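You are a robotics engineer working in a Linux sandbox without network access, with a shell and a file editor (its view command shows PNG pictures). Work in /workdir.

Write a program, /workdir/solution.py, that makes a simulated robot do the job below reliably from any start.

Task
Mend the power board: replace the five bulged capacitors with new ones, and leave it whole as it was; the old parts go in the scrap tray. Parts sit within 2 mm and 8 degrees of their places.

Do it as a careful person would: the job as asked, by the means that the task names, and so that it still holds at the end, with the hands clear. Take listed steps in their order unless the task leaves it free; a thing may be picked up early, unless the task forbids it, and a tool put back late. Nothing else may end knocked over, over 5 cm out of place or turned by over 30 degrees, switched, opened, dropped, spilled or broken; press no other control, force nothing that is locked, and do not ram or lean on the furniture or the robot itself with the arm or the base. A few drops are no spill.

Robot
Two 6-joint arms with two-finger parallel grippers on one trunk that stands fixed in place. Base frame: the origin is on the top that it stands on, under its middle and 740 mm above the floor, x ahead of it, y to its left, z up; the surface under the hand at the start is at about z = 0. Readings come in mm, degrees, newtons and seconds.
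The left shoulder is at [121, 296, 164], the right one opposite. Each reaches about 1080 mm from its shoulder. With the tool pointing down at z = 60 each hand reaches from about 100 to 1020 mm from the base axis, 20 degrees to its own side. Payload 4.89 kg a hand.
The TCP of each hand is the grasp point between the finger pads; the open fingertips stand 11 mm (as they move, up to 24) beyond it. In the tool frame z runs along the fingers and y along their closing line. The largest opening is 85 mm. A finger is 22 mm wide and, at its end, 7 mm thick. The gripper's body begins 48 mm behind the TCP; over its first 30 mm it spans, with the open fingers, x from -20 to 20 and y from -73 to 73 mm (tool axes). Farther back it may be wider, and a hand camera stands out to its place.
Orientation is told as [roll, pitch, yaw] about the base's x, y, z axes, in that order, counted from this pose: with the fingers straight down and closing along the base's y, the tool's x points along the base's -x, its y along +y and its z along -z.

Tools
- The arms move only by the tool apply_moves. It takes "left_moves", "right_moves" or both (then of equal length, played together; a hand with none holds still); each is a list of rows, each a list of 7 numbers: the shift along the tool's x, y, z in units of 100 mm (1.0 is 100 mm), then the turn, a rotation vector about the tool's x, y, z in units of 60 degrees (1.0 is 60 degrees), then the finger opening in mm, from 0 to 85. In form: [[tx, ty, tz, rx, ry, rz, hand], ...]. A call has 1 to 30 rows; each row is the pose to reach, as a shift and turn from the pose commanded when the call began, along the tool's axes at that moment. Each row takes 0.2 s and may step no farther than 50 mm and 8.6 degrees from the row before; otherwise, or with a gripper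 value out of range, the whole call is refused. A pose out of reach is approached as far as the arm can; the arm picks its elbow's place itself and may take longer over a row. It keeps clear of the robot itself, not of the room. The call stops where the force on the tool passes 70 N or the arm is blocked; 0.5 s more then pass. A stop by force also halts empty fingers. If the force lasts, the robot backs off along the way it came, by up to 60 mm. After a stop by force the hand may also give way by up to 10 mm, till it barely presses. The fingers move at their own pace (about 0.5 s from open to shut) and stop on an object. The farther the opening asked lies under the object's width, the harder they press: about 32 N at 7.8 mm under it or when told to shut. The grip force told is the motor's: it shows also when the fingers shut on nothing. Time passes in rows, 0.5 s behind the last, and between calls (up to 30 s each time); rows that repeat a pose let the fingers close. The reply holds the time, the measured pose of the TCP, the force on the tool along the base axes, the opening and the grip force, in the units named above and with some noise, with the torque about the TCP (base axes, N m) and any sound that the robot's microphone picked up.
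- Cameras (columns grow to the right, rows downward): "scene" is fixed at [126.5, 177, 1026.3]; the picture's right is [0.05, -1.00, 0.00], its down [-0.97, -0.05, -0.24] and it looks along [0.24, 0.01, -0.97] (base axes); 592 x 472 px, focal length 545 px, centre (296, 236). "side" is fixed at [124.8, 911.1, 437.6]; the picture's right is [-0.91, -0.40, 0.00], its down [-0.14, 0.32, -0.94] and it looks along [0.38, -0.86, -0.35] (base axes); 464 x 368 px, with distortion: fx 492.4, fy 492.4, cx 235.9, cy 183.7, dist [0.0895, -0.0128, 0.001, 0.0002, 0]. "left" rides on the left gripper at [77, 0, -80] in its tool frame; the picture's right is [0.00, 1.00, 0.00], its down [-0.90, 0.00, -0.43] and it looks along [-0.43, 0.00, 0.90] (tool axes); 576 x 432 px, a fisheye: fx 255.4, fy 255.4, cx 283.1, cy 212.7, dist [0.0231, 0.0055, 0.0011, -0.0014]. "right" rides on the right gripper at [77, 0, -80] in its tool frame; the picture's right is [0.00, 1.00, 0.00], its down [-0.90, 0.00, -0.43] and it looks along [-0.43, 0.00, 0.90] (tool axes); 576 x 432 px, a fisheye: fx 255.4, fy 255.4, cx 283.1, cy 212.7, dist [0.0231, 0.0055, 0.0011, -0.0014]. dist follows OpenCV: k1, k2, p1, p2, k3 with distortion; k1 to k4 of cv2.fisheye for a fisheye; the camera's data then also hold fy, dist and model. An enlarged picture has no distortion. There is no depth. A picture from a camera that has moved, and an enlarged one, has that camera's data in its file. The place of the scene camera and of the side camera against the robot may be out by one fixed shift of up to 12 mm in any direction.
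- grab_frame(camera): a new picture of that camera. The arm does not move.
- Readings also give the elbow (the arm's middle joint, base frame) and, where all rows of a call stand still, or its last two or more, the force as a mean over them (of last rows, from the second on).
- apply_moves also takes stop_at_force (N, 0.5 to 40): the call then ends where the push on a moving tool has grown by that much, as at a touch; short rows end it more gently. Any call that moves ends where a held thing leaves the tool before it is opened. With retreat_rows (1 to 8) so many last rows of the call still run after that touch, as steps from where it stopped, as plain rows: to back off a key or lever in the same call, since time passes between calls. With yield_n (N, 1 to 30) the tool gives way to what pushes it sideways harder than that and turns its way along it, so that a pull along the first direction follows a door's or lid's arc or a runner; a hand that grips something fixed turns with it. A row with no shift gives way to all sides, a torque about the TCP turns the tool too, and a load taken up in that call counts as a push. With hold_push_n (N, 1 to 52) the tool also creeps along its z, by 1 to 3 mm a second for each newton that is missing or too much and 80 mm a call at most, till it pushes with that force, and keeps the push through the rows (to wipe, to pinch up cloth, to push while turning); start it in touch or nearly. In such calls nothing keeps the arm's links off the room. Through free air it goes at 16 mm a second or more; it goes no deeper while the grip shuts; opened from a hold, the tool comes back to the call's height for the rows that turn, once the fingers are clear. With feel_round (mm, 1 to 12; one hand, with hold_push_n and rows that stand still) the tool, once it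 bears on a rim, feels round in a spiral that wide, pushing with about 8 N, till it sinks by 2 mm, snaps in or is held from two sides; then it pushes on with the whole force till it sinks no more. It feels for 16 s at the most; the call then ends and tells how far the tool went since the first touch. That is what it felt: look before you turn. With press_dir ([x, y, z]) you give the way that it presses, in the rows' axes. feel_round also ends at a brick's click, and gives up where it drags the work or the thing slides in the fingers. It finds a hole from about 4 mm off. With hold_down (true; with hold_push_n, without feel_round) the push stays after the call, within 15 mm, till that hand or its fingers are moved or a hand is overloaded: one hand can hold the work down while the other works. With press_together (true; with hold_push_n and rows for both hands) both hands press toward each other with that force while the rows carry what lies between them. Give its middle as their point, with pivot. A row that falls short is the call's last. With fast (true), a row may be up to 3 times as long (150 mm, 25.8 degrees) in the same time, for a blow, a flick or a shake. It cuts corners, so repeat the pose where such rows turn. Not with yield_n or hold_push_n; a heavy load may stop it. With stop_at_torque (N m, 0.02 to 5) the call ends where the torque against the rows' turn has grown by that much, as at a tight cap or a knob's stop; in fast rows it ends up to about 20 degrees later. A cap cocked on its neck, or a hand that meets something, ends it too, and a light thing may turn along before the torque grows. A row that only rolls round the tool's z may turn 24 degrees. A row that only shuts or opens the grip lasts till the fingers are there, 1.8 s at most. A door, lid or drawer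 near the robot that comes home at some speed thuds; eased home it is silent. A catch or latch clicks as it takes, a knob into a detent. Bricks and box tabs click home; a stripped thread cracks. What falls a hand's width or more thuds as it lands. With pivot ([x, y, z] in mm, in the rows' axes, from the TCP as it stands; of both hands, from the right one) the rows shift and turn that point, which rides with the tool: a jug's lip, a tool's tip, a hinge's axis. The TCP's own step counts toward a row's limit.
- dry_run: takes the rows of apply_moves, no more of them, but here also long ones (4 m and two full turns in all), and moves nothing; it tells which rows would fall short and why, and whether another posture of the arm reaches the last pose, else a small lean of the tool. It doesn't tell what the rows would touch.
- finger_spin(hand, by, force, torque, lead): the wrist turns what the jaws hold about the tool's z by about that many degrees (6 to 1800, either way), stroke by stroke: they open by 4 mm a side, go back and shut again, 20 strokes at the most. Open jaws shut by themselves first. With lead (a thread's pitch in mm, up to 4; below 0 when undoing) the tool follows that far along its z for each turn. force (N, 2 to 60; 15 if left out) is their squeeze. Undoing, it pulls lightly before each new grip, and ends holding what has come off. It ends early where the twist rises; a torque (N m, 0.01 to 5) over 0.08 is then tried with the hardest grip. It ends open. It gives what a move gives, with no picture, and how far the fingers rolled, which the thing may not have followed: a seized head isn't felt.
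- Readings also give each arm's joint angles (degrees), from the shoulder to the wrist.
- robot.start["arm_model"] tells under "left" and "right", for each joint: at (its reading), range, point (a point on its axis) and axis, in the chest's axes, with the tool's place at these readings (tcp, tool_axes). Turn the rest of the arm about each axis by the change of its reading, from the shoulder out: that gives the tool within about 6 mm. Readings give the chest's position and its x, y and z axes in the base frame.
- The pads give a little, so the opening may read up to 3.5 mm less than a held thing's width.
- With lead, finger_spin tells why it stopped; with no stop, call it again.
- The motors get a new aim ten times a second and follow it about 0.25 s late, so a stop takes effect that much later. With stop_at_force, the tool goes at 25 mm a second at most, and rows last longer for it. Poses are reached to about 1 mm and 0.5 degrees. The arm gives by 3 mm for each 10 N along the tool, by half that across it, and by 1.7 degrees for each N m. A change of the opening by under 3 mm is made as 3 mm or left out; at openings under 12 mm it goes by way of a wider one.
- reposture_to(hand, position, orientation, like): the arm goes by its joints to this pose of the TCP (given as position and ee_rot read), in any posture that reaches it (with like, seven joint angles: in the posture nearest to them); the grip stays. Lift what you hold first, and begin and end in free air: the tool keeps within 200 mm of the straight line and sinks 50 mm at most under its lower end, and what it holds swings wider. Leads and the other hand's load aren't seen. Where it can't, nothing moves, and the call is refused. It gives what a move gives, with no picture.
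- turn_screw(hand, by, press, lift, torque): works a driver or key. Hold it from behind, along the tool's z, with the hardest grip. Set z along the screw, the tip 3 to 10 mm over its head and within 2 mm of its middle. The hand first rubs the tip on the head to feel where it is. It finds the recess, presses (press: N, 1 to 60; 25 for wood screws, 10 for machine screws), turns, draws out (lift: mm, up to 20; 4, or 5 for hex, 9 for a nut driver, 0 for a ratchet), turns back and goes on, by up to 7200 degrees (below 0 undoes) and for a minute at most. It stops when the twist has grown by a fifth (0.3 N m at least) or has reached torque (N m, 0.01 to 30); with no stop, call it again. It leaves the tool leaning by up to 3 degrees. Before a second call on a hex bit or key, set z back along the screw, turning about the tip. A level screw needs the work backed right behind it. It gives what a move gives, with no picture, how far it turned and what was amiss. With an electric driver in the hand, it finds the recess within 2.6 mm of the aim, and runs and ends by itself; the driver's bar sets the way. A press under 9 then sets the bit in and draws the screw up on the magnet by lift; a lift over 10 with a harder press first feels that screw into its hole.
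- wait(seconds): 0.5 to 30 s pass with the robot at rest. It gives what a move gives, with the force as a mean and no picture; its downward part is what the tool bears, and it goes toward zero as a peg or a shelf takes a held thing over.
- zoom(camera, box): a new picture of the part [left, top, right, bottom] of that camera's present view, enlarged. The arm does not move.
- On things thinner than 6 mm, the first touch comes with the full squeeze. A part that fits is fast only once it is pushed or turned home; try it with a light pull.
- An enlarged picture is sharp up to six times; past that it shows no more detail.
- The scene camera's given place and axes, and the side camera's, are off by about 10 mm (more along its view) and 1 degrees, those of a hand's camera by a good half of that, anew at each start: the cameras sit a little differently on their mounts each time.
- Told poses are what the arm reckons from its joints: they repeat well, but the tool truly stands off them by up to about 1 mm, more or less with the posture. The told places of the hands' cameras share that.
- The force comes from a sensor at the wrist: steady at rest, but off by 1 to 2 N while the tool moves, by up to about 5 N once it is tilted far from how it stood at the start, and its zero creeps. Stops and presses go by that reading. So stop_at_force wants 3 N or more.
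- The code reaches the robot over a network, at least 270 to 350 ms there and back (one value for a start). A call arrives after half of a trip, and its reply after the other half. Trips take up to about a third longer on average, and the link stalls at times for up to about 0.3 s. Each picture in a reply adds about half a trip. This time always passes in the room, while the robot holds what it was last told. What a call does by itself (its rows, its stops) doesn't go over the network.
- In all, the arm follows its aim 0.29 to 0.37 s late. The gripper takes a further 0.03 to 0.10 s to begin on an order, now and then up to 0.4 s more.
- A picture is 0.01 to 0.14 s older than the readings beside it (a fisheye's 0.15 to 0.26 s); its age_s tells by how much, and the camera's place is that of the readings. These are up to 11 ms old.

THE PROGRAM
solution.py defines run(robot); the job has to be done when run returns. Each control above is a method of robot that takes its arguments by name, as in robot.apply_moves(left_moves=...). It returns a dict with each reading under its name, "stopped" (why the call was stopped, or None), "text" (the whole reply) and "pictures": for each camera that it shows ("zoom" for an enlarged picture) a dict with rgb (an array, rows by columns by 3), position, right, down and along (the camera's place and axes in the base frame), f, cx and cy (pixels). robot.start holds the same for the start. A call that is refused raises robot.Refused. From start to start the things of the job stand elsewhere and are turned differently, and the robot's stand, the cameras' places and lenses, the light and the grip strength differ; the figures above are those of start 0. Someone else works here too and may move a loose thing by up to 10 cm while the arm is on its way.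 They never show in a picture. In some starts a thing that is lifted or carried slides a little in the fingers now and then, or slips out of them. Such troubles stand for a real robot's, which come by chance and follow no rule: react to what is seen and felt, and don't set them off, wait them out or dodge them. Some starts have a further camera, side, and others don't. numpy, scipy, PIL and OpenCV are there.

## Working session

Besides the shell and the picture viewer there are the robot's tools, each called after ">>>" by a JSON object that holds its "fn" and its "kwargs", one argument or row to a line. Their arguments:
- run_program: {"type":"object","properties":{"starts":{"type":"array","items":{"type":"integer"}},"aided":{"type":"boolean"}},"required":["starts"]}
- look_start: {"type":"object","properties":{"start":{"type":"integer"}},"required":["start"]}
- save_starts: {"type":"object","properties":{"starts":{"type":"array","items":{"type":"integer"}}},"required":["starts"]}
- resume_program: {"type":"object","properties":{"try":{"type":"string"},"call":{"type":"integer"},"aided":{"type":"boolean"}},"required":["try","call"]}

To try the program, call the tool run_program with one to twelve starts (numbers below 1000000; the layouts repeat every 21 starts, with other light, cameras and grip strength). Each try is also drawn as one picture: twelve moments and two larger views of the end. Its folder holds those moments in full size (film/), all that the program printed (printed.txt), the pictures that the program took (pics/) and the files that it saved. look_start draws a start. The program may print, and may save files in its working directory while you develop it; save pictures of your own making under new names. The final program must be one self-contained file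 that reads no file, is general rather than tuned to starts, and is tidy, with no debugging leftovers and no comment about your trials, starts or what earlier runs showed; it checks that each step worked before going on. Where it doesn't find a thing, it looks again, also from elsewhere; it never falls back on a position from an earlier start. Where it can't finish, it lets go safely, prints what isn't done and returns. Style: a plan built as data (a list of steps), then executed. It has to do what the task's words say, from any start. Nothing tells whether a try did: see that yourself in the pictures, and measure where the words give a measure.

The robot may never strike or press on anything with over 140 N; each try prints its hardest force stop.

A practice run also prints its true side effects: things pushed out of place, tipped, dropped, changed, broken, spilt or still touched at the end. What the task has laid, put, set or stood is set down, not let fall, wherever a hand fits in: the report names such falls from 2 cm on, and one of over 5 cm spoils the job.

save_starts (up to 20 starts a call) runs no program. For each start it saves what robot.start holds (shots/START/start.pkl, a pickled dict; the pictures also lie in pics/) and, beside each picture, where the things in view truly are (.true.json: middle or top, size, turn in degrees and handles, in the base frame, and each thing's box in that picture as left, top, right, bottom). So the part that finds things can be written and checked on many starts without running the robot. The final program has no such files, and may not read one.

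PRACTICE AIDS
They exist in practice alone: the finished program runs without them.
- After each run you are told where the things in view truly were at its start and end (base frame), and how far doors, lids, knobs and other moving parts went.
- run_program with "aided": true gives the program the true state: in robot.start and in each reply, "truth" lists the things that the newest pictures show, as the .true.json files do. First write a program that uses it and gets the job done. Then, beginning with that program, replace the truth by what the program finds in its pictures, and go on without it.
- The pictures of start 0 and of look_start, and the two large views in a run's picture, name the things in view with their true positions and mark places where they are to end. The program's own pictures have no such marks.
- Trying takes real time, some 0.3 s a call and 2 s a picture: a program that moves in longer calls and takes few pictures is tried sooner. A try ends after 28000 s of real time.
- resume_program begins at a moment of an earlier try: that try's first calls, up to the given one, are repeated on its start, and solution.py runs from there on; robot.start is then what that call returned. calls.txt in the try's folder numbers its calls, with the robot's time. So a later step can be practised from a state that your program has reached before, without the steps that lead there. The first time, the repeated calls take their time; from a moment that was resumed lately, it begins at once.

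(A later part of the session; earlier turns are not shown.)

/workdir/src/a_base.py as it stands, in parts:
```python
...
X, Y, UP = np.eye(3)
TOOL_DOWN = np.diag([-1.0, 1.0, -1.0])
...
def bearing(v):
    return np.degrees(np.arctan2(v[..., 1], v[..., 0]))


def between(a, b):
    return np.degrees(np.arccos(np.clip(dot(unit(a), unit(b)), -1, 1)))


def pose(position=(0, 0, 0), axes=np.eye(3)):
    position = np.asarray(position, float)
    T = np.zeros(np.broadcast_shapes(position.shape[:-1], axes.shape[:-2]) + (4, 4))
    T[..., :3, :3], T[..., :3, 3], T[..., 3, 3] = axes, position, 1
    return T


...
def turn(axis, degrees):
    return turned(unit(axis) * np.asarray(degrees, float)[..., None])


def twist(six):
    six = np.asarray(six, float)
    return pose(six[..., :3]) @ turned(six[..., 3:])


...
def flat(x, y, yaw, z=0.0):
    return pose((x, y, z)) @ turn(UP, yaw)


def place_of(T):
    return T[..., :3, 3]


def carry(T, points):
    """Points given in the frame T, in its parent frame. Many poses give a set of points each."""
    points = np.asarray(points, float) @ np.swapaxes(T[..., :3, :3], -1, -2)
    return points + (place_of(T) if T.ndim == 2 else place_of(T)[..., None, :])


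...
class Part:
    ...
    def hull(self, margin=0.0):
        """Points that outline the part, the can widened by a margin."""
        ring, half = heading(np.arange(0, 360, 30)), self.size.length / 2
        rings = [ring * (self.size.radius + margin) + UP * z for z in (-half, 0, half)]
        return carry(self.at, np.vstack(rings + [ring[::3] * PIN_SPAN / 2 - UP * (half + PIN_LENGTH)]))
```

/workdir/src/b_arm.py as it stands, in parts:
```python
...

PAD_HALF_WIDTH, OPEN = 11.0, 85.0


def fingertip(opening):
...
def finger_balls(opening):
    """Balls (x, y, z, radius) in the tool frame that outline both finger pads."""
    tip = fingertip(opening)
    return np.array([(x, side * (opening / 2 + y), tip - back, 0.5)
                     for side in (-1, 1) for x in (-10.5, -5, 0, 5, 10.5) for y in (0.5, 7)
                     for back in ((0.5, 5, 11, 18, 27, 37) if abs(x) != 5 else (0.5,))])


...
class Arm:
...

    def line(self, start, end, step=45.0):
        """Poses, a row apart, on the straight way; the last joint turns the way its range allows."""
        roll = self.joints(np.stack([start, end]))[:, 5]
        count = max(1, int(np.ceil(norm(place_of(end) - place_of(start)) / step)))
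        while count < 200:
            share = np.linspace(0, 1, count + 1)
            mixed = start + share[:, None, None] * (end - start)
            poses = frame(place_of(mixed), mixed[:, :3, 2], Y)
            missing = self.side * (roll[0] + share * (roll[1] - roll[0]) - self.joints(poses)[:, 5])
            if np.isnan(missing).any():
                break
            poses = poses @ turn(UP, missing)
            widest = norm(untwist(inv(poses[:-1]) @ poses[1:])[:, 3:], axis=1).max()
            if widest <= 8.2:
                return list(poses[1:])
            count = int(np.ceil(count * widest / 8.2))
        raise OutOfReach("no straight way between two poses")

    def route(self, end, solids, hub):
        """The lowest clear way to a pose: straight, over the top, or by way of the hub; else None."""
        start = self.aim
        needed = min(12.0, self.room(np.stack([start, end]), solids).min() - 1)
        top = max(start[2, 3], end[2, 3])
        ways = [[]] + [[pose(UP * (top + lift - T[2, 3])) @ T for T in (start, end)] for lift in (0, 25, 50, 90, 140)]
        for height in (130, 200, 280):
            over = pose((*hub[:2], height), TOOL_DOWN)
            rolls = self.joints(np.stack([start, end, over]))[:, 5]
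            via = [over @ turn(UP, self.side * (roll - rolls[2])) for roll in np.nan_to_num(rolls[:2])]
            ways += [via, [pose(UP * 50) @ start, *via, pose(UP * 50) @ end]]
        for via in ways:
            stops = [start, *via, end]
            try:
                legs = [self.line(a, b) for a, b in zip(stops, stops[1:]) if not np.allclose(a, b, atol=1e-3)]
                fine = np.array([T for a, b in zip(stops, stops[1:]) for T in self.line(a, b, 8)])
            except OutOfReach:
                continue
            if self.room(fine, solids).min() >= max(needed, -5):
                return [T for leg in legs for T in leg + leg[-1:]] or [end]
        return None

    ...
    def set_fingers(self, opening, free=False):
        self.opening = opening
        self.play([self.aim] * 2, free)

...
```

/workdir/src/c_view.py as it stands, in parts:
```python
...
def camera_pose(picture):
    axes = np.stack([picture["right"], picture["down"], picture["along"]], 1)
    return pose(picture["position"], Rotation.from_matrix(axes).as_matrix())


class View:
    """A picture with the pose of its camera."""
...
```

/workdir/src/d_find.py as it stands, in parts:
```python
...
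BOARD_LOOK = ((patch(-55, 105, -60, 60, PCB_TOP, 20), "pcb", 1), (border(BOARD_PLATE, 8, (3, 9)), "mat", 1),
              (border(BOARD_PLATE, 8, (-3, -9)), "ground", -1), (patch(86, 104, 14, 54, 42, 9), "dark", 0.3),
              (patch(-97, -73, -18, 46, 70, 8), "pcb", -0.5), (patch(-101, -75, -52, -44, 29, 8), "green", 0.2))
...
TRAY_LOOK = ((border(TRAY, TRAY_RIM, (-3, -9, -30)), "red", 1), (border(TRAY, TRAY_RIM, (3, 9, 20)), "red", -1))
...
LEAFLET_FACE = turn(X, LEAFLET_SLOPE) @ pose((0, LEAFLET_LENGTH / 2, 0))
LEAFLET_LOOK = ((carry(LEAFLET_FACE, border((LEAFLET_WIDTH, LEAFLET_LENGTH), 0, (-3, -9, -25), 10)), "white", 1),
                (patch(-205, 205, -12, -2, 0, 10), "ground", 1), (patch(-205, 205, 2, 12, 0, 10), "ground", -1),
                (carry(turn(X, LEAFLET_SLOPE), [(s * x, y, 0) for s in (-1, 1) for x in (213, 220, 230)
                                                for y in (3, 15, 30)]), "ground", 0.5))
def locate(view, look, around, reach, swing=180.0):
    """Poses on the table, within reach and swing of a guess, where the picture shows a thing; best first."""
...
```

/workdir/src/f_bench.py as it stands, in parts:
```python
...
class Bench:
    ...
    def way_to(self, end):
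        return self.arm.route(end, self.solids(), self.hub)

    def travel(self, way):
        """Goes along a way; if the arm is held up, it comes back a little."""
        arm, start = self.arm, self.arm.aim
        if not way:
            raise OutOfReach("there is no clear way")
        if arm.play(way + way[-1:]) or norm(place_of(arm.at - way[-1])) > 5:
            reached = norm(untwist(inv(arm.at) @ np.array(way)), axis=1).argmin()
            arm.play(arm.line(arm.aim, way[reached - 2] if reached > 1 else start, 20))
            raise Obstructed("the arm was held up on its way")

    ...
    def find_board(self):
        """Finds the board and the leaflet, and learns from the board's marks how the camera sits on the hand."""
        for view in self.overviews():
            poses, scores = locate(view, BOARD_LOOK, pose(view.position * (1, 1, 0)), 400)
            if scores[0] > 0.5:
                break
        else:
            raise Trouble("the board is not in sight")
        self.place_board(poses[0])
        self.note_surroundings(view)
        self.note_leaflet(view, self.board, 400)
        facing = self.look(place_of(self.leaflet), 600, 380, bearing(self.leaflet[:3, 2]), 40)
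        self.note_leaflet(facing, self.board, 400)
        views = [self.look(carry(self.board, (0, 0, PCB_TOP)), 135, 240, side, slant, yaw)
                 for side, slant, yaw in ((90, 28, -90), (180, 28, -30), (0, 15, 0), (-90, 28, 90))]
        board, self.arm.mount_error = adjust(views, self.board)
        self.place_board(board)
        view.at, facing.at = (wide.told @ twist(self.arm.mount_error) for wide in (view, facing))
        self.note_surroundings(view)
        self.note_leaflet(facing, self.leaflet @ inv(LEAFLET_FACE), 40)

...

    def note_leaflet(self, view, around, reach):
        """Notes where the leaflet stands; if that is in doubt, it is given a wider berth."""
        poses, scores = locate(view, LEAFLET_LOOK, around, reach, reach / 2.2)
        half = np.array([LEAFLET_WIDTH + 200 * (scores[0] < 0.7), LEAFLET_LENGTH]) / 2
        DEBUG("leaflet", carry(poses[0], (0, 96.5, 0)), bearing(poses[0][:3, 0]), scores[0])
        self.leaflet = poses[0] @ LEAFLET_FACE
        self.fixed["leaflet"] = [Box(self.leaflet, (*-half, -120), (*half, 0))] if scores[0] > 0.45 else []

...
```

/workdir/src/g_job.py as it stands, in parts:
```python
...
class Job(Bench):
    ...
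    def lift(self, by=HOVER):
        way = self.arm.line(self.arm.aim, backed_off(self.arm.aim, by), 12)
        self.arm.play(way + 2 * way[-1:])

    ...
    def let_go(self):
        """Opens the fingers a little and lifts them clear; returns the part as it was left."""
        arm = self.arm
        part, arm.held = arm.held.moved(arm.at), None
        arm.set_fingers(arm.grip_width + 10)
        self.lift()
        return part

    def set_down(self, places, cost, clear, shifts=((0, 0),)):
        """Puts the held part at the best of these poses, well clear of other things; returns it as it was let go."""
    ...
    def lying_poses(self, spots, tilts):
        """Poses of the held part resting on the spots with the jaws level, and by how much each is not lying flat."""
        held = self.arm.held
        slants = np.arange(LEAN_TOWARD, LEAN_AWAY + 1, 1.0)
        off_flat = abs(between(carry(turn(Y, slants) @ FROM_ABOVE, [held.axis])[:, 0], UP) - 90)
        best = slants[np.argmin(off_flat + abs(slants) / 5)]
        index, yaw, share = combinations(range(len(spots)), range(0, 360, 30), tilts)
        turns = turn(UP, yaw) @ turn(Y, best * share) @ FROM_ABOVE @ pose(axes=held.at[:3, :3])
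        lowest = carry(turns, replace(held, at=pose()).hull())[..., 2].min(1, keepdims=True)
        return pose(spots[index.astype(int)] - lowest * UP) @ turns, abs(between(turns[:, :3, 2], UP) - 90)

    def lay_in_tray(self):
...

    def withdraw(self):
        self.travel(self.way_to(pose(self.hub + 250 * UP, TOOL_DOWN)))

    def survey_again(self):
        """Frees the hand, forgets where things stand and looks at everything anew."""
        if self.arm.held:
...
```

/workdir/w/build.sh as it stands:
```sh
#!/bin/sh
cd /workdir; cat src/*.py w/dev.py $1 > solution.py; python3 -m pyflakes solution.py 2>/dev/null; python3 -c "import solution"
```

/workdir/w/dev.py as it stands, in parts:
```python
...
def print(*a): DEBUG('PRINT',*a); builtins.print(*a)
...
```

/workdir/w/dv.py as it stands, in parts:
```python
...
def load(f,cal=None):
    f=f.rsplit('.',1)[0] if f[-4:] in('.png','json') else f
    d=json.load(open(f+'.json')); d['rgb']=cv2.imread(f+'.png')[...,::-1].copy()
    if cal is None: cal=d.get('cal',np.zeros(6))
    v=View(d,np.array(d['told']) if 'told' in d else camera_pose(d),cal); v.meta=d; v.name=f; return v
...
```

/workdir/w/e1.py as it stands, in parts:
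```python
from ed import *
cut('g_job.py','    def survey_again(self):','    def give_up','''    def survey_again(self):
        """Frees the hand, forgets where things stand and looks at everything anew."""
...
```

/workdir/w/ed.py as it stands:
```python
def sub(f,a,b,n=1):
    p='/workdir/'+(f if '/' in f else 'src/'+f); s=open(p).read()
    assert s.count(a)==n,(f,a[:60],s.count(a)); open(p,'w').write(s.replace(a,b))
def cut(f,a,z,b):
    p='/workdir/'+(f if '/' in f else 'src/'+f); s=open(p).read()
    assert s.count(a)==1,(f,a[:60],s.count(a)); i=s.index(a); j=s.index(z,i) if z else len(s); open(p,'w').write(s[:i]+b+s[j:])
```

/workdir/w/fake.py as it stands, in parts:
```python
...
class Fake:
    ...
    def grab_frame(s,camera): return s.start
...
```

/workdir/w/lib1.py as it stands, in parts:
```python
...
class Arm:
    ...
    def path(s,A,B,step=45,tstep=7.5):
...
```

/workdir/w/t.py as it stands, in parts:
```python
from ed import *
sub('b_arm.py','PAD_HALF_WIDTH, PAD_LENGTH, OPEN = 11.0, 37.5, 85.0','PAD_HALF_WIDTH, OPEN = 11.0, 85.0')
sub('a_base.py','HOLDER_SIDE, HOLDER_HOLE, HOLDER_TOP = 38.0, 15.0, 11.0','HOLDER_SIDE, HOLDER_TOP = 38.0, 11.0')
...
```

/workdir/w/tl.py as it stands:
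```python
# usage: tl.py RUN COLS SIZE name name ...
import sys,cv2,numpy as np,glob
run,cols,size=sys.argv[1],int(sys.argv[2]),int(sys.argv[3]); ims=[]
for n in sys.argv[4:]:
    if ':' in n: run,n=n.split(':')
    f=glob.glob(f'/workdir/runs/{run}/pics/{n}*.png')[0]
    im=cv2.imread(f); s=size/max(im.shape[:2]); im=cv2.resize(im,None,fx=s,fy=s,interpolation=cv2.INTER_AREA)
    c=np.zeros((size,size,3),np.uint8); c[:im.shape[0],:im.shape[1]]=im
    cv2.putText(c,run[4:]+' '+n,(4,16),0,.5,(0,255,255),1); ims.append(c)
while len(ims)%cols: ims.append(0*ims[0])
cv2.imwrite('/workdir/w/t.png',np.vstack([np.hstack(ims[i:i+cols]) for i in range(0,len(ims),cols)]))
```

```bash
cd /workdir && ls runs/033_start125/pics | grep png | tail -85 | tr '\n' ' '
```

```text
295_zoom.png 300_zoom.png 307_zoom.png 313_zoom.png 316_zoom.png 323_zoom.png 324_zoom.png 326_zoom.png 340_zoom.png 343_zoom.png 347_right.png 350_zoom.png 353_zoom.png 357_zoom.png 360_zoom.png 367_zoom.png 373_zoom.png 376_zoom.png 383_zoom.png 389_zoom.png 392_zoom.png 398_zoom.png 399_zoom.png 401_zoom.png 415_zoom.png 419_zoom.png 427_zoom.png 432_zoom.png 435_zoom.png 443_zoom.png 444_zoom.png 446_zoom.png 460_zoom.png 463_zoom.png 470_zoom.png 476_right.png 479_right.png 483_zoom.png 486_zoom.png 489_zoom.png 492_zoom.png 495_right.png 496_zoom.png 500_right.png 503_right.png 507_zoom.png 510_zoom.png 513_zoom.png 516_zoom.png 519_right.png 520_zoom.png 524_right.png 527_right.png 530_zoom.png 534_zoom.png 539_right.png 542_zoom.png 545_zoom.png 548_zoom.png 551_zoom.png 558_zoom.png 564_zoom.png 567_zoom.png 574_zoom.png 579_zoom.png 582_zoom.png 588_zoom.png 589_zoom.png 592_zoom.png 605_zoom.png 608_zoom.png 615_zoom.png 621_zoom.png 624_zoom.png 631_zoom.png 636_zoom.png 640_zoom.png 647_zoom.png 648_zoom.png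 650_zoom.png 663_zoom.png 666_zoom.png 669_zoom.png 672_zoom.png 675_zoom.png 
```

```bash
cd /workdir && python3 w/tl.py 033_start125 3 480 463 470 476 527 530 534; cat > solution.py <<'E'
def run(robot):
    print(robot.start["text"]); print(robot.start["stopped"])
E
```

```text
(no output)
```

View /workdir/w/t.png

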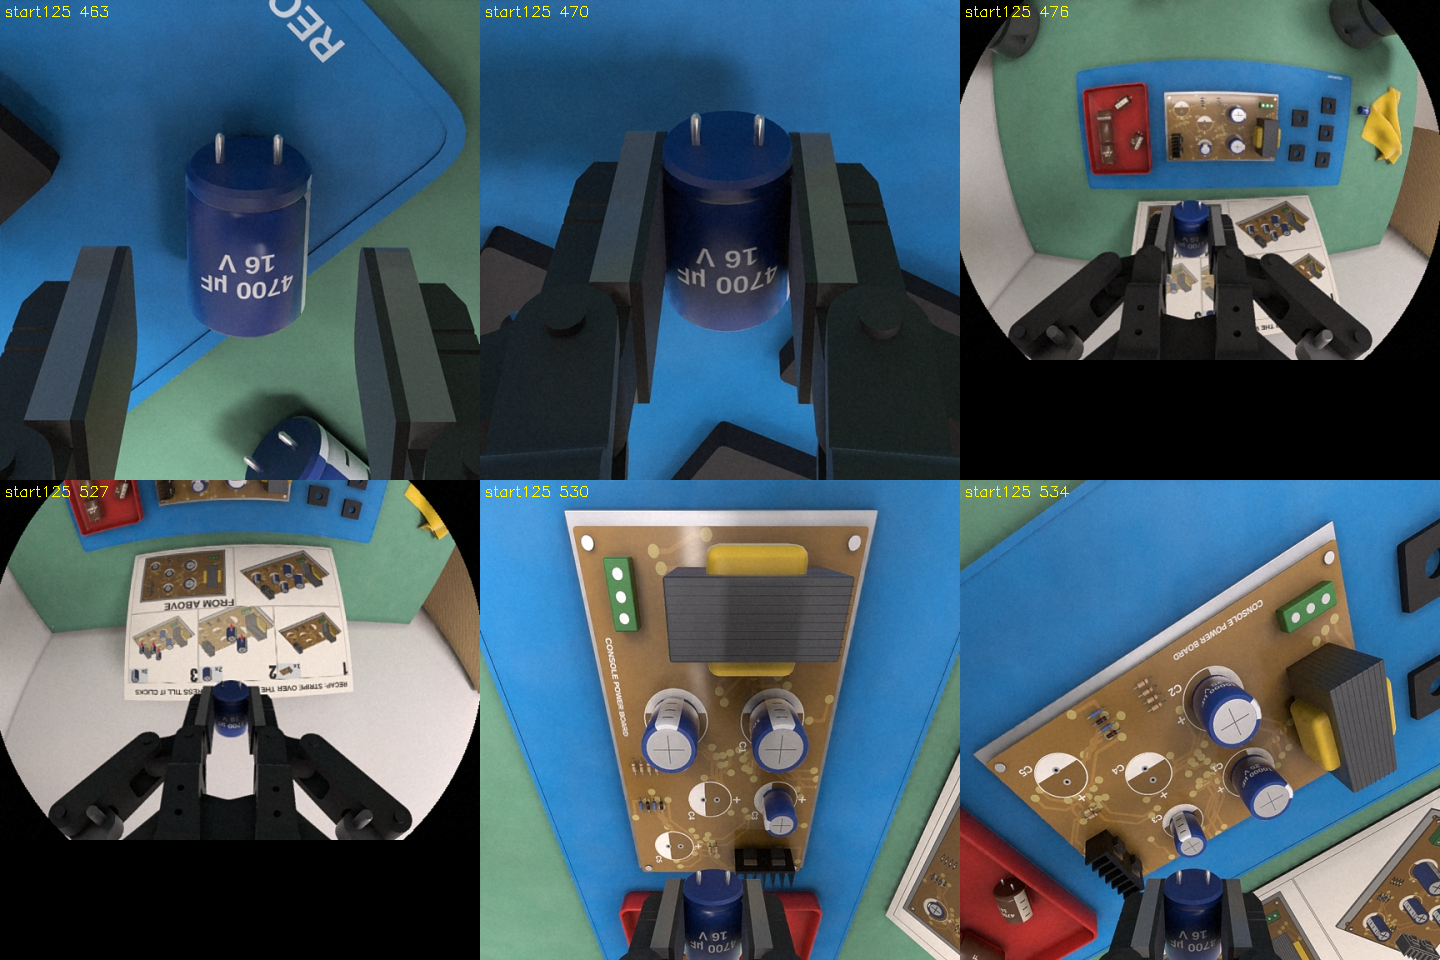

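>>> {"fn": "resume_program", "kwargs": {
  "try": "033_start123",
  "call": 39
}}

```text
start 123: the program ran to its end; ended at 72 s after 0 calls; force stops 0; side effects: none; picture: runs/034_start123/film.png
truly, at the start (base frame, mm): new capacitor middle [380.0, 252.0, 19.0], turned -33.0 degrees; new capacitor middle [224.0, -41.0, 19.0], turned -159.0 degrees; new capacitor middle [364.0, 331.0, 15.0], turned -4.0 degrees; new capacitor middle [291.0, 410.0, 11.0], turned -140.0 degrees; new capacitor middle [376.0, 387.0, 11.0], turned 16.0 degrees; bulged capacitor middle [382.0, 58.0, 35.0], turned -90.0 degrees; bulged capacitor middle [322.0, 58.0, 35.0], turned -90.0 degrees; bulged capacitor middle [390.0, -2.0, 30.0], turned -90.0 degrees; bulged capacitor middle [342.0, -2.0, 30.0], turned -90.0 degrees; bulged capacitor middle [312.0, -48.0, 30.0], turned -90.0 degrees; scrap top [350.0, -186.0, 8.0], turned -90.0 degrees; recap leaflet middle [614.0, 5.0, 133.0], turned -93.0 degrees; power board middle [350.0, 36.0, 37.0], turned -90.0 degrees; recap kit mat middle [350.0, 36.0, 6.0], turned -90.0 degrees; scrap tray middle [350.0, -186.0, 17.0], turned -90.0 degrees; microfibre cloth middle [335.0, 512.0, 15.0], its own corners [[419.0, 480.0, 9.0], [357.0, 535.0, 1.0], [215.0, 560.0, 1.0], [357.0, 409.0, 1.0]], 26% lying open
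truly, at the end (base frame, mm): new capacitor middle [380.0, 252.0, 19.0], turned -33.0 degrees; new capacitor middle [224.0, -41.0, 19.0], turned -159.0 degrees; new capacitor middle [364.0, 331.0, 15.0], turned -4.0 degrees; new capacitor middle [291.0, 410.0, 11.0], turned -140.0 degrees; new capacitor middle [376.0, 387.0, 11.0], turned 16.0 degrees; bulged capacitor middle [382.0, 58.0, 35.0], turned -90.0 degrees; bulged capacitor middle [322.0, 58.0, 35.0], turned -90.0 degrees; bulged capacitor middle [390.0, -2.0, 30.0], turned -90.0 degrees; bulged capacitor middle [342.0, -2.0, 30.0], turned -90.0 degrees; bulged capacitor middle [312.0, -48.0, 30.0], turned -90.0 degrees; scrap top [350.0, -186.0, 8.0], turned -90.0 degrees; power board middle [350.0, 36.0, 37.0], turned -90.0 degrees; recap kit mat middle [350.0, 36.0, 6.0], turned -90.0 degrees; recap leaflet middle [614.0, 5.0, 133.0], turned -93.0 degrees; microfibre cloth middle [335.0, 512.0, 15.0], its own corners [[419.0, 480.0, 9.0], [357.0, 535.0, 1.0], [215.0, 560.0, 1.0], [357.0, 409.0, 1.0]], 26% lying open; scrap tray middle [350.0, -186.0, 17.0], turned -90.0 degrees
clock: 71.4
left_position: [-220.3, 638.7, 380.2]
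left_ee_rot: [-0.2, 0.0, 164.1]
left_force: [-0.4, 0.5, 0.1]
left_mean force: [-0.04, 0.38, 0.01]
left_torque: [-0.06, -0.05, 0.0]
left_gripper_width: 85.1
left_gripper_force: 0.0
left_joint angles: [-164.3, -21.8, 0.0, 102.4, 80.6, 89.8, -0.2]
left_elbow: [214.2, 383.9, 559.1]
right_position: [434.9, 213.1, 111.5]
right_ee_rot: [25.9, -4.5, -0.2]
right_force: [-0.9, 0.5, -0.3]
right_mean force: [-0.8, 0.67, -0.46]
right_torque: [-0.03, -0.15, -0.11]
right_gripper_width: 85.1
right_gripper_force: 0.0
right_joint angles: [43.8, 30.8, 0.0, 96.4, 148.8, 74.6, 45.9]
right_elbow: [211.8, -264.0, 529.1]
right joints allow a turn about the tool's z of: [130.0, -220.0]
chest position: [0.2, 0.1, 164.0]
chest axes: [[1.0, 0.0, 0.0], [0.0, 1.0, 0.0], [0.0, 0.0, 1.0]]
None
```

```bash
cd /workdir && python3 - <<'E'
L=[l.split() for l in open('runs/033_start120/calls.txt')]
for i in range(485,len(L)-2):
    if L[i][3]=='apply_moves' and L[i+1][3]=='apply_moves': print([' '.join(x) for x in L[i-2:i+4]])
n=0
import glob,json
pics=sorted(glob.glob('runs/033_start120/pics/*.json'))[4:]
k=0
for l in L:
    if l[3] in('zoom','grab_frame'):
        if int(l[0])>690:
            d=json.load(open(pics[k])); print(l[0],pics[k][-14:-5],d['position'],[round(x,2) for x in d['along']])
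        k+=1
E
```

```text
['753 1341.0 s zoom', '754 1341.8 s dry_run', '755 1344.8 s apply_moves', '756 1346.2 s apply_moves', '757 1358.3 s dry_run', '758 1362.5 s apply_moves']
['756 1346.2 s apply_moves', '757 1358.3 s dry_run', '758 1362.5 s apply_moves', '759 1364.2 s apply_moves', '760 1364.8 s dry_run', '761 1367.0 s apply_moves']
692 752_right [308.8, -208.8, 444.9] [0.34, -0.0, -0.94]
695 756_right [373.5, 301.2, 393.0] [0.43, 0.37, -0.82]
698 759_right [378.4, -300.5, 429.6] [0.42, -0.13, -0.9]
701 762_right [298.4, 31.1, 445.5] [0.33, -0.0, -0.94]
704 765_right [288.8, 333.1, 445.4] [0.34, 0.32, -0.89]
707 768_right [158.3, 161.0, 445.2] [0.34, -0.0, -0.94]
710 /771_zoom [258.1, 11.7, 179.1] [0.57, -0.33, -0.75]
713 /774_zoom [267.6, -140.0, 178.5] [0.39, 0.06, -0.92]
716 /777_zoom [392.2, -54.5, 178.7] [-0.14, -0.04, -0.99]
719 780_right [307.9, -207.8, 445.1] [0.34, -0.0, -0.94]
722 783_right [373.7, 300.1, 392.4] [0.43, 0.37, -0.82]
725 786_right [378.6, -300.2, 429.9] [0.42, -0.13, -0.9]
728 789_right [298.9, 31.9, 445.5] [0.34, -0.0, -0.94]
731 792_right [454.2, 385.9, 464.2] [0.31, -0.39, -0.87]
734 /795_zoom [301.3, 226.2, 278.2] [-0.01, -0.64, -0.77]
737 /798_zoom [189.2, 89.0, 225.7] [0.61, -0.11, -0.78]
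740 /802_zoom [238.0, 88.2, 244.8] [0.45, -0.0, -0.89]
743 /805_zoom [299.8, -24.3, 224.7] [0.0, 0.64, -0.77]
746 808_right [301.3, 343.9, 325.1] [0.34, 0.01, -0.94]
747 /809_zoom [301.3, 343.9, 325.1] [0.34, 0.01, -0.94]
750 812_right [297.8, 31.3, 444.9] [0.34, -0.0, -0.94]
753 /815_zoom [450.5, 227.6, 220.3] [0.58, 0.36, -0.73]
762 824_right [297.3, 30.1, 444.3] [0.34, 0.01, -0.94]
765 827_right [338.2, 93.7, 418.3] [0.79, -0.01, -0.61]
768 /830_zoom [298.8, 197.3, 224.3] [0.01, -0.64, -0.77]
771 /833_zoom [188.2, 86.4, 224.0] [0.62, -0.1, -0.78]
774 /837_zoom [359.2, 85.0, 244.2] [0.09, 0.0, -1.0]
777 /840_zoom [300.4, -26.1, 223.8] [-0.0, 0.64, -0.77]
780 843_right [296.4, 346.4, 324.8] [0.34, -0.0, -0.94]
781 /844_zoom [296.5, 346.4, 324.8] [0.34, -0.0, -0.94]
784 847_right [299.0, 32.2, 444.9] [0.34, -0.0, -0.94]
787 850_right [289.3, 333.9, 445.3] [0.34, 0.31, -0.89]
790 853_right [159.5, 161.5, 445.0] [0.34, -0.0, -0.94]
793 /856_zoom [254.1, 14.1, 178.2] [0.56, -0.34, -0.75]
796 /859_zoom [260.0, -138.0, 178.3] [0.4, 0.05, -0.92]
799 /862_zoom [387.1, -55.1, 178.4] [-0.14, -0.03, -0.99]
802 865_right [308.6, -207.8, 445.4] [0.34, -0.01, -0.94]
805 868_right [373.8, 300.8, 393.1] [0.43, 0.37, -0.82]
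808 871_right [377.9, -300.6, 429.3] [0.42, -0.13, -0.9]
811 874_right [298.9, 31.4, 445.3] [0.34, -0.0, -0.94]
814 877_right [289.0, 333.8, 445.7] [0.34, 0.31, -0.89]
817 880_right [158.7, 160.6, 444.9] [0.34, 0.0, -0.94]
820 /883_zoom [258.5, 10.2, 177.4] [0.58, -0.34, -0.75]
823 /886_zoom [268.1, -140.8, 177.5] [0.39, 0.06, -0.92]
826 /890_zoom [394.5, -55.9, 178.7] [-0.14, -0.04, -0.99]
829 /893_zoom [393.8, -38.8, 177.5] [0.26, -0.13, -0.96]
832 /896_zoom [336.7, -180.1, 177.2] [0.53, -0.08, -0.84]
835 /899_zoom [488.6, -159.3, 178.4] [-0.42, -0.17, -0.89]
838 902_right [308.3, -207.7, 444.6] [0.34, -0.01, -0.94]
841 905_right [373.3, 300.9, 392.8] [0.43, 0.37, -0.82]
844 908_right [378.7, -300.6, 429.8] [0.42, -0.12, -0.9]
```

```bash
cd /workdir && python3 w/tl.py 033_start120 3 480 789 792 812 815 824 771
```

```text
(no output)
```

View /workdir/w/t.png

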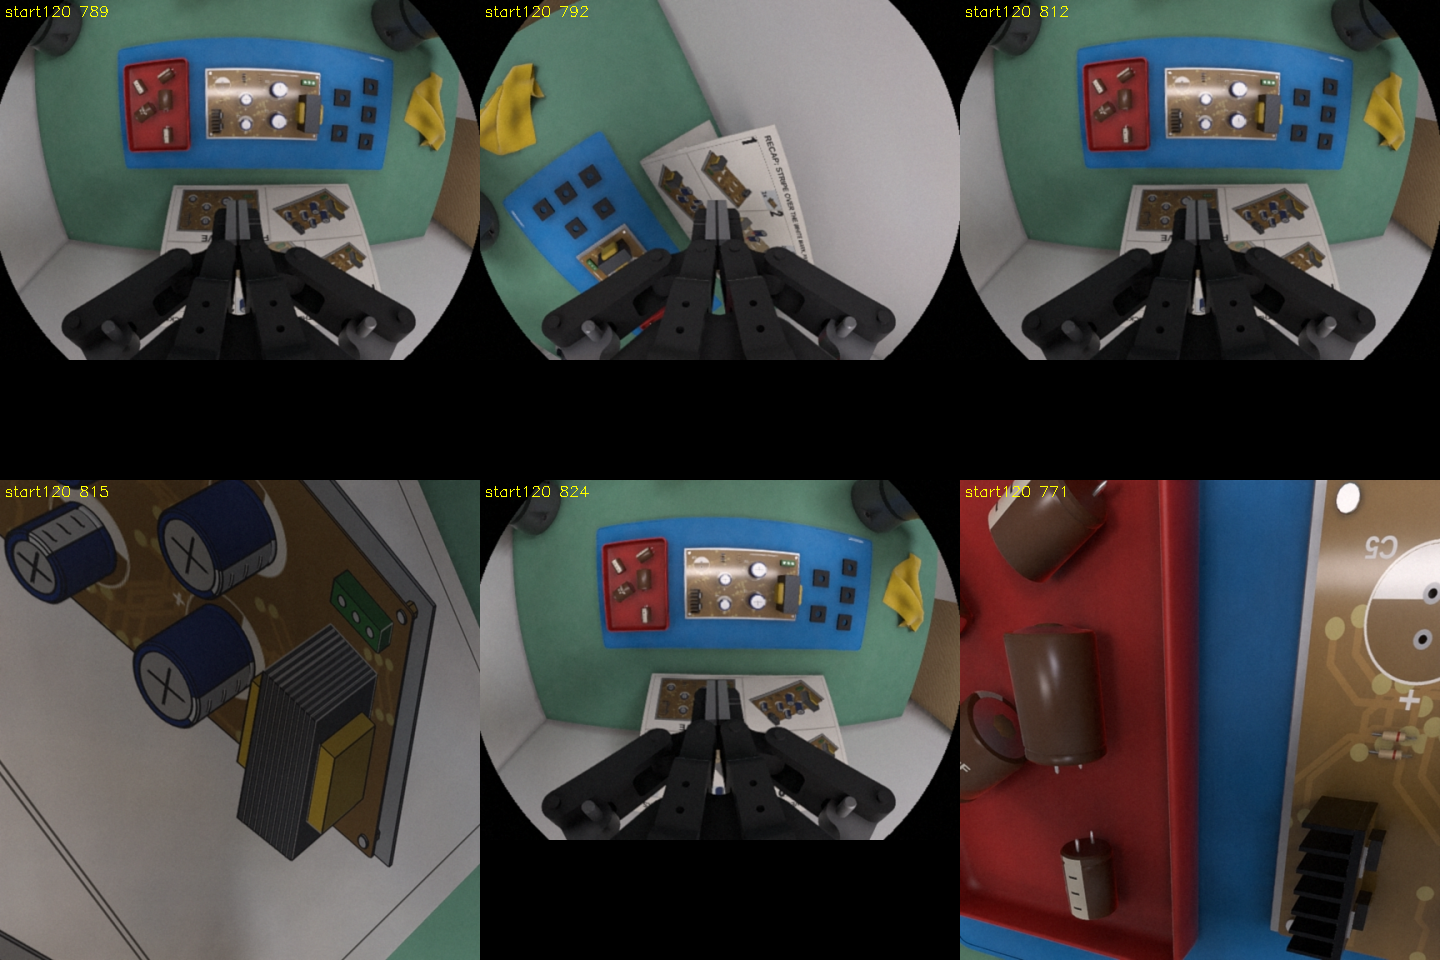

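```bash
cd /workdir && cat > solution.py <<'E'
def run(robot):
    s=robot.start
    print([l for l in s["text"].splitlines() if l.startswith(("right_p","right_e","right_g")) or "heard" in l], s["stopped"])
    for k in range(10):
        r=robot.grab_frame(camera="scene")
        print(r.get("clock"),[ (t.get("middle"),t.get("turn")) for t in r.get("truth",[]) if "new cap" in str(t.get("name")) and t["middle"][2]<28])
E
```

```text
(no output)
```

>>> {"fn": "resume_program", "kwargs": {
  "try": "033_start120",
  "call": 482,
  "aided": true
}}

```text
start 120: the program crashed; ended at 923 s after 1 calls; force stops 0; side effects: rc new3 on the floor; picture: runs/035_start120/film.png
truly, at the start (base frame, mm): new capacitor middle [462.0, 146.0, 22.0], turned -5.0 degrees; new capacitor middle [355.0, 388.0, 19.0], turned -175.0 degrees; new capacitor middle [421.0, 357.0, 15.0], turned 70.0 degrees; new capacitor middle [190.0, 433.0, 11.0], turned -7.0 degrees; new capacitor middle [285.0, 320.0, 22.0], turned 180.0 degrees; bulged capacitor middle [332.0, 108.0, 35.0], turned -90.0 degrees; bulged capacitor middle [272.0, 108.0, 35.0], turned -90.0 degrees; bulged capacitor middle [340.0, 48.0, 30.0], turned -90.0 degrees; bulged capacitor middle [292.0, 48.0, 30.0], turned -90.0 degrees; bulged capacitor middle [262.0, 2.0, 30.0], turned -90.0 degrees; scrap top [300.0, -136.0, 8.0], turned -90.0 degrees; recap leaflet middle [576.0, 97.0, 133.0], turned -89.0 degrees; power board middle [300.0, 86.0, 37.0], turned -90.0 degrees; recap kit mat middle [300.0, 86.0, 6.0], turned -90.0 degrees; microfibre cloth middle [285.0, 562.0, 15.0], its own corners [[369.0, 530.0, 9.0], [307.0, 585.0, 1.0], [165.0, 610.0, 1.0], [307.0, 459.0, 1.0]],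 26% lying open; scrap tray middle [300.0, -136.0, 17.0], turned -90.0 degrees
truly, at the end (base frame, mm): new capacitor middle [273.0, 109.0, 35.0], turned -90.0 degrees; new capacitor middle [333.0, 109.0, 35.0], turned -90.0 degrees; new capacitor middle [293.0, 49.0, 30.0], turned -90.0 degrees; new capacitor middle [-1.0, 79.0, 11.0], turned -132.0 degrees; new capacitor middle [341.0, 49.0, 30.0], turned -90.0 degrees; bulged capacitor middle [291.0, -113.0, 23.0], turned -90.0 degrees; bulged capacitor middle [313.0, -162.0, 23.0], turned 30.0 degrees; bulged capacitor middle [254.0, -172.0, 19.0], turned -60.0 degrees; bulged capacitor middle [359.0, -113.0, 19.0], turned -90.0 degrees; bulged capacitor middle [237.0, -109.0, 19.0], turned -150.0 degrees; scrap top [300.0, -135.0, 8.0], turned -90.0 degrees; power board middle [301.0, 87.0, 37.0], turned -90.0 degrees; recap kit mat middle [301.0, 87.0, 6.0], turned -90.0 degrees; microfibre cloth middle [285.0, 562.0, 15.0], its own corners [[369.0, 530.0, 9.0], [307.0, 585.0, 1.0], [165.0, 610.0, 1.0], [307.0, 459.0, 1.0]], 26% lying open; scrap tray middle [300.0, -135.0, 17.0], turned -90.0 degrees; recap leaflet middle [576.0, 97.0, 133.0], turned -89.0 degrees
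['right_position: [154.1, 234.1, 53.1]', 'right_ee_rot: [0.2, 55.1, 0.1]', 'right_gripper_width: 0.0', 'right_gripper_force: 25.9', 'right_elbow: [224.0, -172.0, 468.0]'] stopped in row 7 (right hand): the held thing left the tool; the commanded pose is now the measured one
Traceback (most recent call last):
  File "solution.py", line 6, in run
    print(r.get("clock"),[ (t.get("middle"),t.get("turn")) for t in r.get("truth",[]) if "new cap" in str(t.get("name")) and t["middle"][2]<28])
                                                                                                                             ~^^^^^^^^^^
KeyError: 'middle'
```

```bash
cd /workdir && cat > solution.py <<'E'
def run(robot):
    for k in range(6):
        r=robot.grab_frame(camera="scene")
        print(r.get("clock"),[str(t)[:170] for t in r.get("truth",[]) if "new cap" in str(t) and ", 11." in str(t)])
E
```

```text
(no output)
```

>>> {"fn": "resume_program", "kwargs": {
  "try": "033_start120",
  "call": 482,
  "aided": true
}}

```text
start 120: the program ran to its end; ended at 926 s after 6 calls; force stops 0; side effects: rc new3 on the floor; picture: runs/036_start120/film.png
truly, at the start (base frame, mm): new capacitor middle [462.0, 146.0, 22.0], turned -5.0 degrees; new capacitor middle [355.0, 388.0, 19.0], turned -175.0 degrees; new capacitor middle [421.0, 357.0, 15.0], turned 70.0 degrees; new capacitor middle [190.0, 433.0, 11.0], turned -7.0 degrees; new capacitor middle [285.0, 320.0, 22.0], turned 180.0 degrees; bulged capacitor middle [332.0, 108.0, 35.0], turned -90.0 degrees; bulged capacitor middle [272.0, 108.0, 35.0], turned -90.0 degrees; bulged capacitor middle [340.0, 48.0, 30.0], turned -90.0 degrees; bulged capacitor middle [292.0, 48.0, 30.0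], turned -90.0 degrees; bulged capacitor middle [262.0, 2.0, 30.0], turned -90.0 degrees; scrap top [300.0, -136.0, 8.0], turned -90.0 degrees; recap leaflet middle [576.0, 97.0, 133.0], turned -89.0 degrees; power board middle [300.0, 86.0, 37.0], turned -90.0 degrees; recap kit mat middle [300.0, 86.0, 6.0], turned -90.0 degrees; microfibre cloth middle [285.0, 562.0, 15.0], its own corners [[369.0, 530.0, 9.0], [307.0, 585.0, 1.0], [165.0, 610.0, 1.0], [307.0, 459.0, 1.0]], 26% lying open; scrap tray middle [300.0, -136.0, 17.0], turned -90.0 degrees
truly, at the end (base frame, mm): new capacitor middle [273.0, 109.0, 35.0], turned -90.0 degrees; new capacitor middle [333.0, 109.0, 35.0], turned -90.0 degrees; new capacitor middle [293.0, 49.0, 30.0], turned -90.0 degrees; new capacitor middle [341.0, 49.0, 30.0], turned -90.0 degrees; bulged capacitor middle [359.0, -113.0, 19.0], turned -90.0 degrees; power board middle [301.0, 87.0, 37.0], turned -90.0 degrees; recap kit mat middle [301.0, 87.0, 6.0], turned -90.0 degrees; microfibre cloth middle [285.0, 562.0, 15.0], its own corners [[369.0, 530.0, 9.0], [307.0, 585.0, 1.0], [165.0, 610.0, 1.0], [307.0, 459.0, 1.0]], 26% lying open; scrap tray middle [300.0, -135.0, 17.0], turned -90.0 degrees; recap leaflet middle [576.0, 97.0, 133.0], turned -89.0 degrees
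None ["{'name': 'new capacitor', 'centre': [40.0, 125.0, 11.0], 'size': [22.0, 22.0, 36.0], 'yaw': -132.0, 'tilt': 90, 'foot_top_z': [-2.0, 24.0]}"]
None ["{'name': 'new capacitor', 'centre': [-21.0, 57.0, 11.0], 'size': [22.0, 22.0, 36.0], 'yaw': 48.0, 'tilt': 90, 'foot_top_z': [-1.0, 23.0]}"]
None ["{'name': 'new capacitor', 'centre': [-77.0, -4.0, 11.0], 'size': [22.0, 22.0, 36.0], 'yaw': 48.0, 'tilt': 90, 'foot_top_z': [-2.0, 25.0]}"]
None ["{'name': 'new capacitor', 'centre': [-113.0, -43.0, 11.0], 'size': [22.0, 22.0, 36.0], 'yaw': 47.0, 'tilt': 92, 'foot_top_z': [-2.0, 24.0]}"]
None []
None []
```

```bash
cd /workdir && cp -r src w/src_v1 && python3 - <<'E'
import sys; sys.path.insert(0,'w')
from ed import *
sub('b_arm.py','PAD_HALF_WIDTH, OPEN = 11.0, 85.0\n','''PAD_HALF_WIDTH, OPEN = 11.0, 85.0
FREE_STEP, LADEN_STEP = 45.0, 12.0      # per row; a part is carried slowly, so that it would not roll far if it fell
''')
sub('b_arm.py','def line(self, start, end, step=45.0):','def line(self, start, end, step=FREE_STEP):')
sub('b_arm.py','''        start = self.aim
        needed =''','''        start, step = self.aim, LADEN_STEP if self.held else FREE_STEP
        needed =''')
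sub('b_arm.py','legs = [self.line(a, b) for a, b','legs = [self.line(a, b, step) for a, b')
sub('f_bench.py','norm(place_of(arm.at - way[-1])) > 5:','norm(place_of(arm.at - way[-1])) > 8:')
sub('f_bench.py','self.note_leaflet(view, self.board, 400)','self.note_leaflet(view)')
sub('f_bench.py','self.note_leaflet(facing, self.board, 400)','self.note_leaflet(facing)')
sub('f_bench.py','self.note_leaflet(facing, self.leaflet @ inv(LEAFLET_FACE), 40)','self.note_leaflet(facing)')
sub('f_bench.py','def note_leaflet(self, view, around, reach):','def note_leaflet(self, view):')
sub('f_bench.py','''        poses, scores = locate(view, LEAFLET_LOOK, around, reach, reach / 2.2)
''','''        searches = [(self.board, 400, 180)]
        if self.leaflet is not None:
            searches += [(self.leaflet @ inv(LEAFLET_FACE), reach, reach / 2.2) for reach in (40, 120)]
        poses, scores = max((locate(view, LEAFLET_LOOK, *search) for search in searches), key=lambda found: found[1][0])
''')
sub('g_job.py','''        """Poses of the held part resting on the spots with the jaws level, and by how much each is not lying flat."""
        held = self.arm.held
''','''        """Poses of the held part over the spots, as low as the level jaws allow, and how far off flat each is."""
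        held, pads = self.arm.held, finger_balls(self.arm.grip_width)[:, :3]
''')
sub('g_job.py','''        lowest = carry(turns, replace(held, at=pose()).hull())[..., 2].min(1, keepdims=True)
        return pose(spots[index.astype(int)] - lowest * UP) @ turns, abs(between(turns[:, :3, 2], UP) - 90)
''','''        can, tips = (carry(turns @ inv(held.at), points)[..., 2].min(1) for points in (held.hull(), pads))
        lowest = np.minimum(can, tips - 1.2)[:, None]
        return pose(spots[index.astype(int)] - lowest * UP) @ turns, abs(between(turns[:, :3, 2], UP) - 90)
''')
sub('g_job.py','''    def withdraw(self):
        self.travel(self.way_to(pose(self.hub + 250 * UP, TOOL_DOWN)))
''','''    def withdraw(self):
        self.travel(self.way_to(pose(self.hub + 250 * UP, TOOL_DOWN)))
        if not self.arm.held:
            self.arm.set_fingers(OPEN, True)
''')
sub('g_job.py','''            self.lift()
        self.find_board()
''','''            self.lift()
        self.withdraw()
        self.find_board()
''')
E
sh w/build.sh; grep -n "set_fingers" src/*.py; ls w
```

```text
src/b_arm.py:205:    def set_fingers(self, opening, free=False):
src/g_job.py:132:        arm.set_fingers(0)
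src/g_job.py:136:            arm.set_fingers(opening)
src/g_job.py:201:        arm.set_fingers(arm.grip_width + 10)
src/g_job.py:419:        arm.set_fingers(0)
src/g_job.py:423:        arm.set_fingers(40)
src/g_job.py:441:            self.arm.set_fingers(OPEN, True)
b1.py
build.sh
cal7.npy
cal7.npz
cal9.pkl
col.py
dbg.py
dev.py
dv.py
e1.py
e2.py
e3.py
e4.py
e5.py
e6.py
ed.py
fake.py
final.sh
final_v1.py
fits9.pkl
hue.py
lay.py
lib0.py
lib1.py
m0.png
m1.png
m2.png
m3.png
mont.py
p1.py
raw.py
show.py
src_v1
sum.sh
t.png
t.py
t1.png
t1.py
t2.py
t3.py
t4.py
t5.py
t6.py
tile.py
tl.py
vl.py
x.py
```

```bash
cd /workdir && cat > w/t_leaf.py <<'E'
import sys,json,cv2,glob,numpy as np
sys.path.insert(0,'/workdir')
import solution as S
from solution import *
def V(run,n):
    f=glob.glob(f'/workdir/runs/{run}/pics/{n}_right.png')[0]
    p=json.load(open(f[:-3]+'json')); p['rgb']=cv2.imread(f)[...,::-1]
    return View(p,camera_pose(p),np.zeros(6))
board=flat(300,86,-90)
prev=None
for n in ('007','011','789','792','812','824','827'):
    v=V('033_start120',n)
    ss=[(board,400,180)]+([(prev,r,r/2.2) for r in (40,120)] if prev is not None else [])
    out=[locate(v,LEAFLET_LOOK,*s) for s in ss]
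    builtins.print(n,[(carry(p[0],(0,96.5,0))[:2].round(),round(float(bearing(p[0][:3,0]))),round(float(s[0]),2)) for p,s in out])
    prev=max(out,key=lambda f:f[1][0])[0][0]
E
python3 w/t_leaf.py
```

```text
007 [(array([571.,  97.]), -89, 0.82)]
011 [(array([575.,  94.]), -89, 0.92), (array([575.,  94.]), -89, 0.92), (array([575.,  94.]), -89, 0.92)]
789 [(array([648., 306.]), -147, 0.57), (array([571.,  97.]), -89, 0.82), (array([571.,  97.]), -89, 0.82)]
792 [(array([686., 218.]), -179, 0.62), (array([576., 105.]), -90, 0.59), (array([576., 105.]), -90, 0.59)]
812 [(array([649., 307.]), -147, 0.57), (array([682., 329.]), -147, 0.58), (array([668., 320.]), -147, 0.58)]
824 [(array([595.,  93.]), -90, 0.8), (array([710., 320.]), -148, 0.48), (array([596., 302.]), -90, 0.48)]
827 [(array([600.,  90.]), -90, 0.95), (array([600.,  90.]), -90, 0.95), (array([600.,  90.]), -90, 0.95)]
```

```bash
cd /workdir && cat > w/t_leaf2.py <<'E'
import sys,json,cv2,glob,time,numpy as np
sys.path.insert(0,'/workdir')
from solution import *
from multiprocessing import Pool
def V(f):
    p=json.load(open(f[:-3]+'json')); p['rgb']=cv2.imread(f)[...,::-1]
    return View(p,camera_pose(p),np.zeros(6))
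def one(d):
    cv2.setNumThreads(1)
    f=sorted(glob.glob(d+'/pics/*_right.png'))[1]; v=V(f); rng=np.random.default_rng(1)
    B=[locate(v,BOARD_LOOK,pose(v.position*(1,1,0)+rng.normal(size=3)*(15,15,0)),400) for k in range(6)]
    bs=np.array([s[0] for p,s in B]); board=B[bs.argmax()][0][0]
    a=[];b=[];tr=[]
    for k in range(6):
        at=board@twist(rng.normal(size=6)*(15,15,0,0,0,4))
        t=time.time(); a.append(locate(v,LEAFLET_LOOK,at,400,180)[1][0]); t=time.time()-t
        b.append(max(locate(v,LEAFLET_LOOK,at@turn(UP,y),400,30)[1][0] for y in range(0,360,60)))
        tr.append(locate(v,TRAY_LOOK,at,400)[1][0])
    top=max(a+b)
    return d[-12:],round(top,2),int((np.array(a)<top-.05).sum()),int((np.array(b)<top-.05).sum()),'board',bs.max().round(2),int((bs<bs.max()-.05).sum()),bs.min().round(2),'tray',round(max(tr),2),round(min(tr),2),round(t,2)
with Pool(4) as P:
    for r in P.map(one,sorted(glob.glob('/workdir/runs/03[23]_start*'))): builtins.print(*r)
E
nproc; OMP_NUM_THREADS=1 python3 w/t_leaf2.py
```

```text
2
032_start105 0.75 1 0 board 0.66 0 0.65 tray 0.92 0.92 0.7
032_start106 0.68 1 0 board 0.76 0 0.76 tray 0.99 0.99 0.57
032_start107 0.77 0 0 board 0.77 1 0.53 tray 0.91 0.91 0.66
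032_start108 0.72 0 0 board 0.75 0 0.75 tray 0.94 0.94 0.57
032_start109 0.81 0 0 board 0.75 0 0.74 tray 0.91 0.91 0.67
032_start110 0.76 1 0 board 0.71 0 0.71 tray 1.0 1.0 0.6
032_start111 0.8 0 0 board 0.71 0 0.71 tray 0.93 0.93 0.67
032_start112 0.79 1 0 board 0.72 0 0.72 tray 0.99 0.99 0.57
032_start113 0.82 0 0 board 0.74 0 0.74 tray 1.0 1.0 0.53
032_start114 0.82 0 0 board 0.66 0 0.66 tray 0.9 0.9 0.6
032_start115 0.63 2 0 board 0.74 0 0.74 tray 0.92 0.92 0.51
033_start116 0.69 2 0 board 0.73 0 0.73 tray 1.0 1.0 0.65
033_start117 0.75 0 0 board 0.81 0 0.81 tray 0.92 0.92 0.53
033_start118 0.86 0 0 board 0.67 0 0.67 tray 0.99 0.99 0.67
033_start119 0.73 1 0 board 0.69 0 0.69 tray 0.93 0.93 0.53
033_start120 0.82 0 0 board 0.72 0 0.72 tray 0.96 0.96 0.6
033_start121 0.78 2 0 board 0.78 0 0.78 tray 0.87 0.87 0.55
033_start122 0.82 1 0 board 0.8 0 0.8 tray 0.93 0.93 0.24
033_start123 0.74 1 0 board 0.78 0 0.77 tray 0.93 0.92 0.45
033_start124 0.8 0 0 board 0.79 0 0.79 tray 0.97 0.97 0.22
033_start125 0.84 0 0 board 0.75 0 0.75 tray 0.94 0.94 0.43
```

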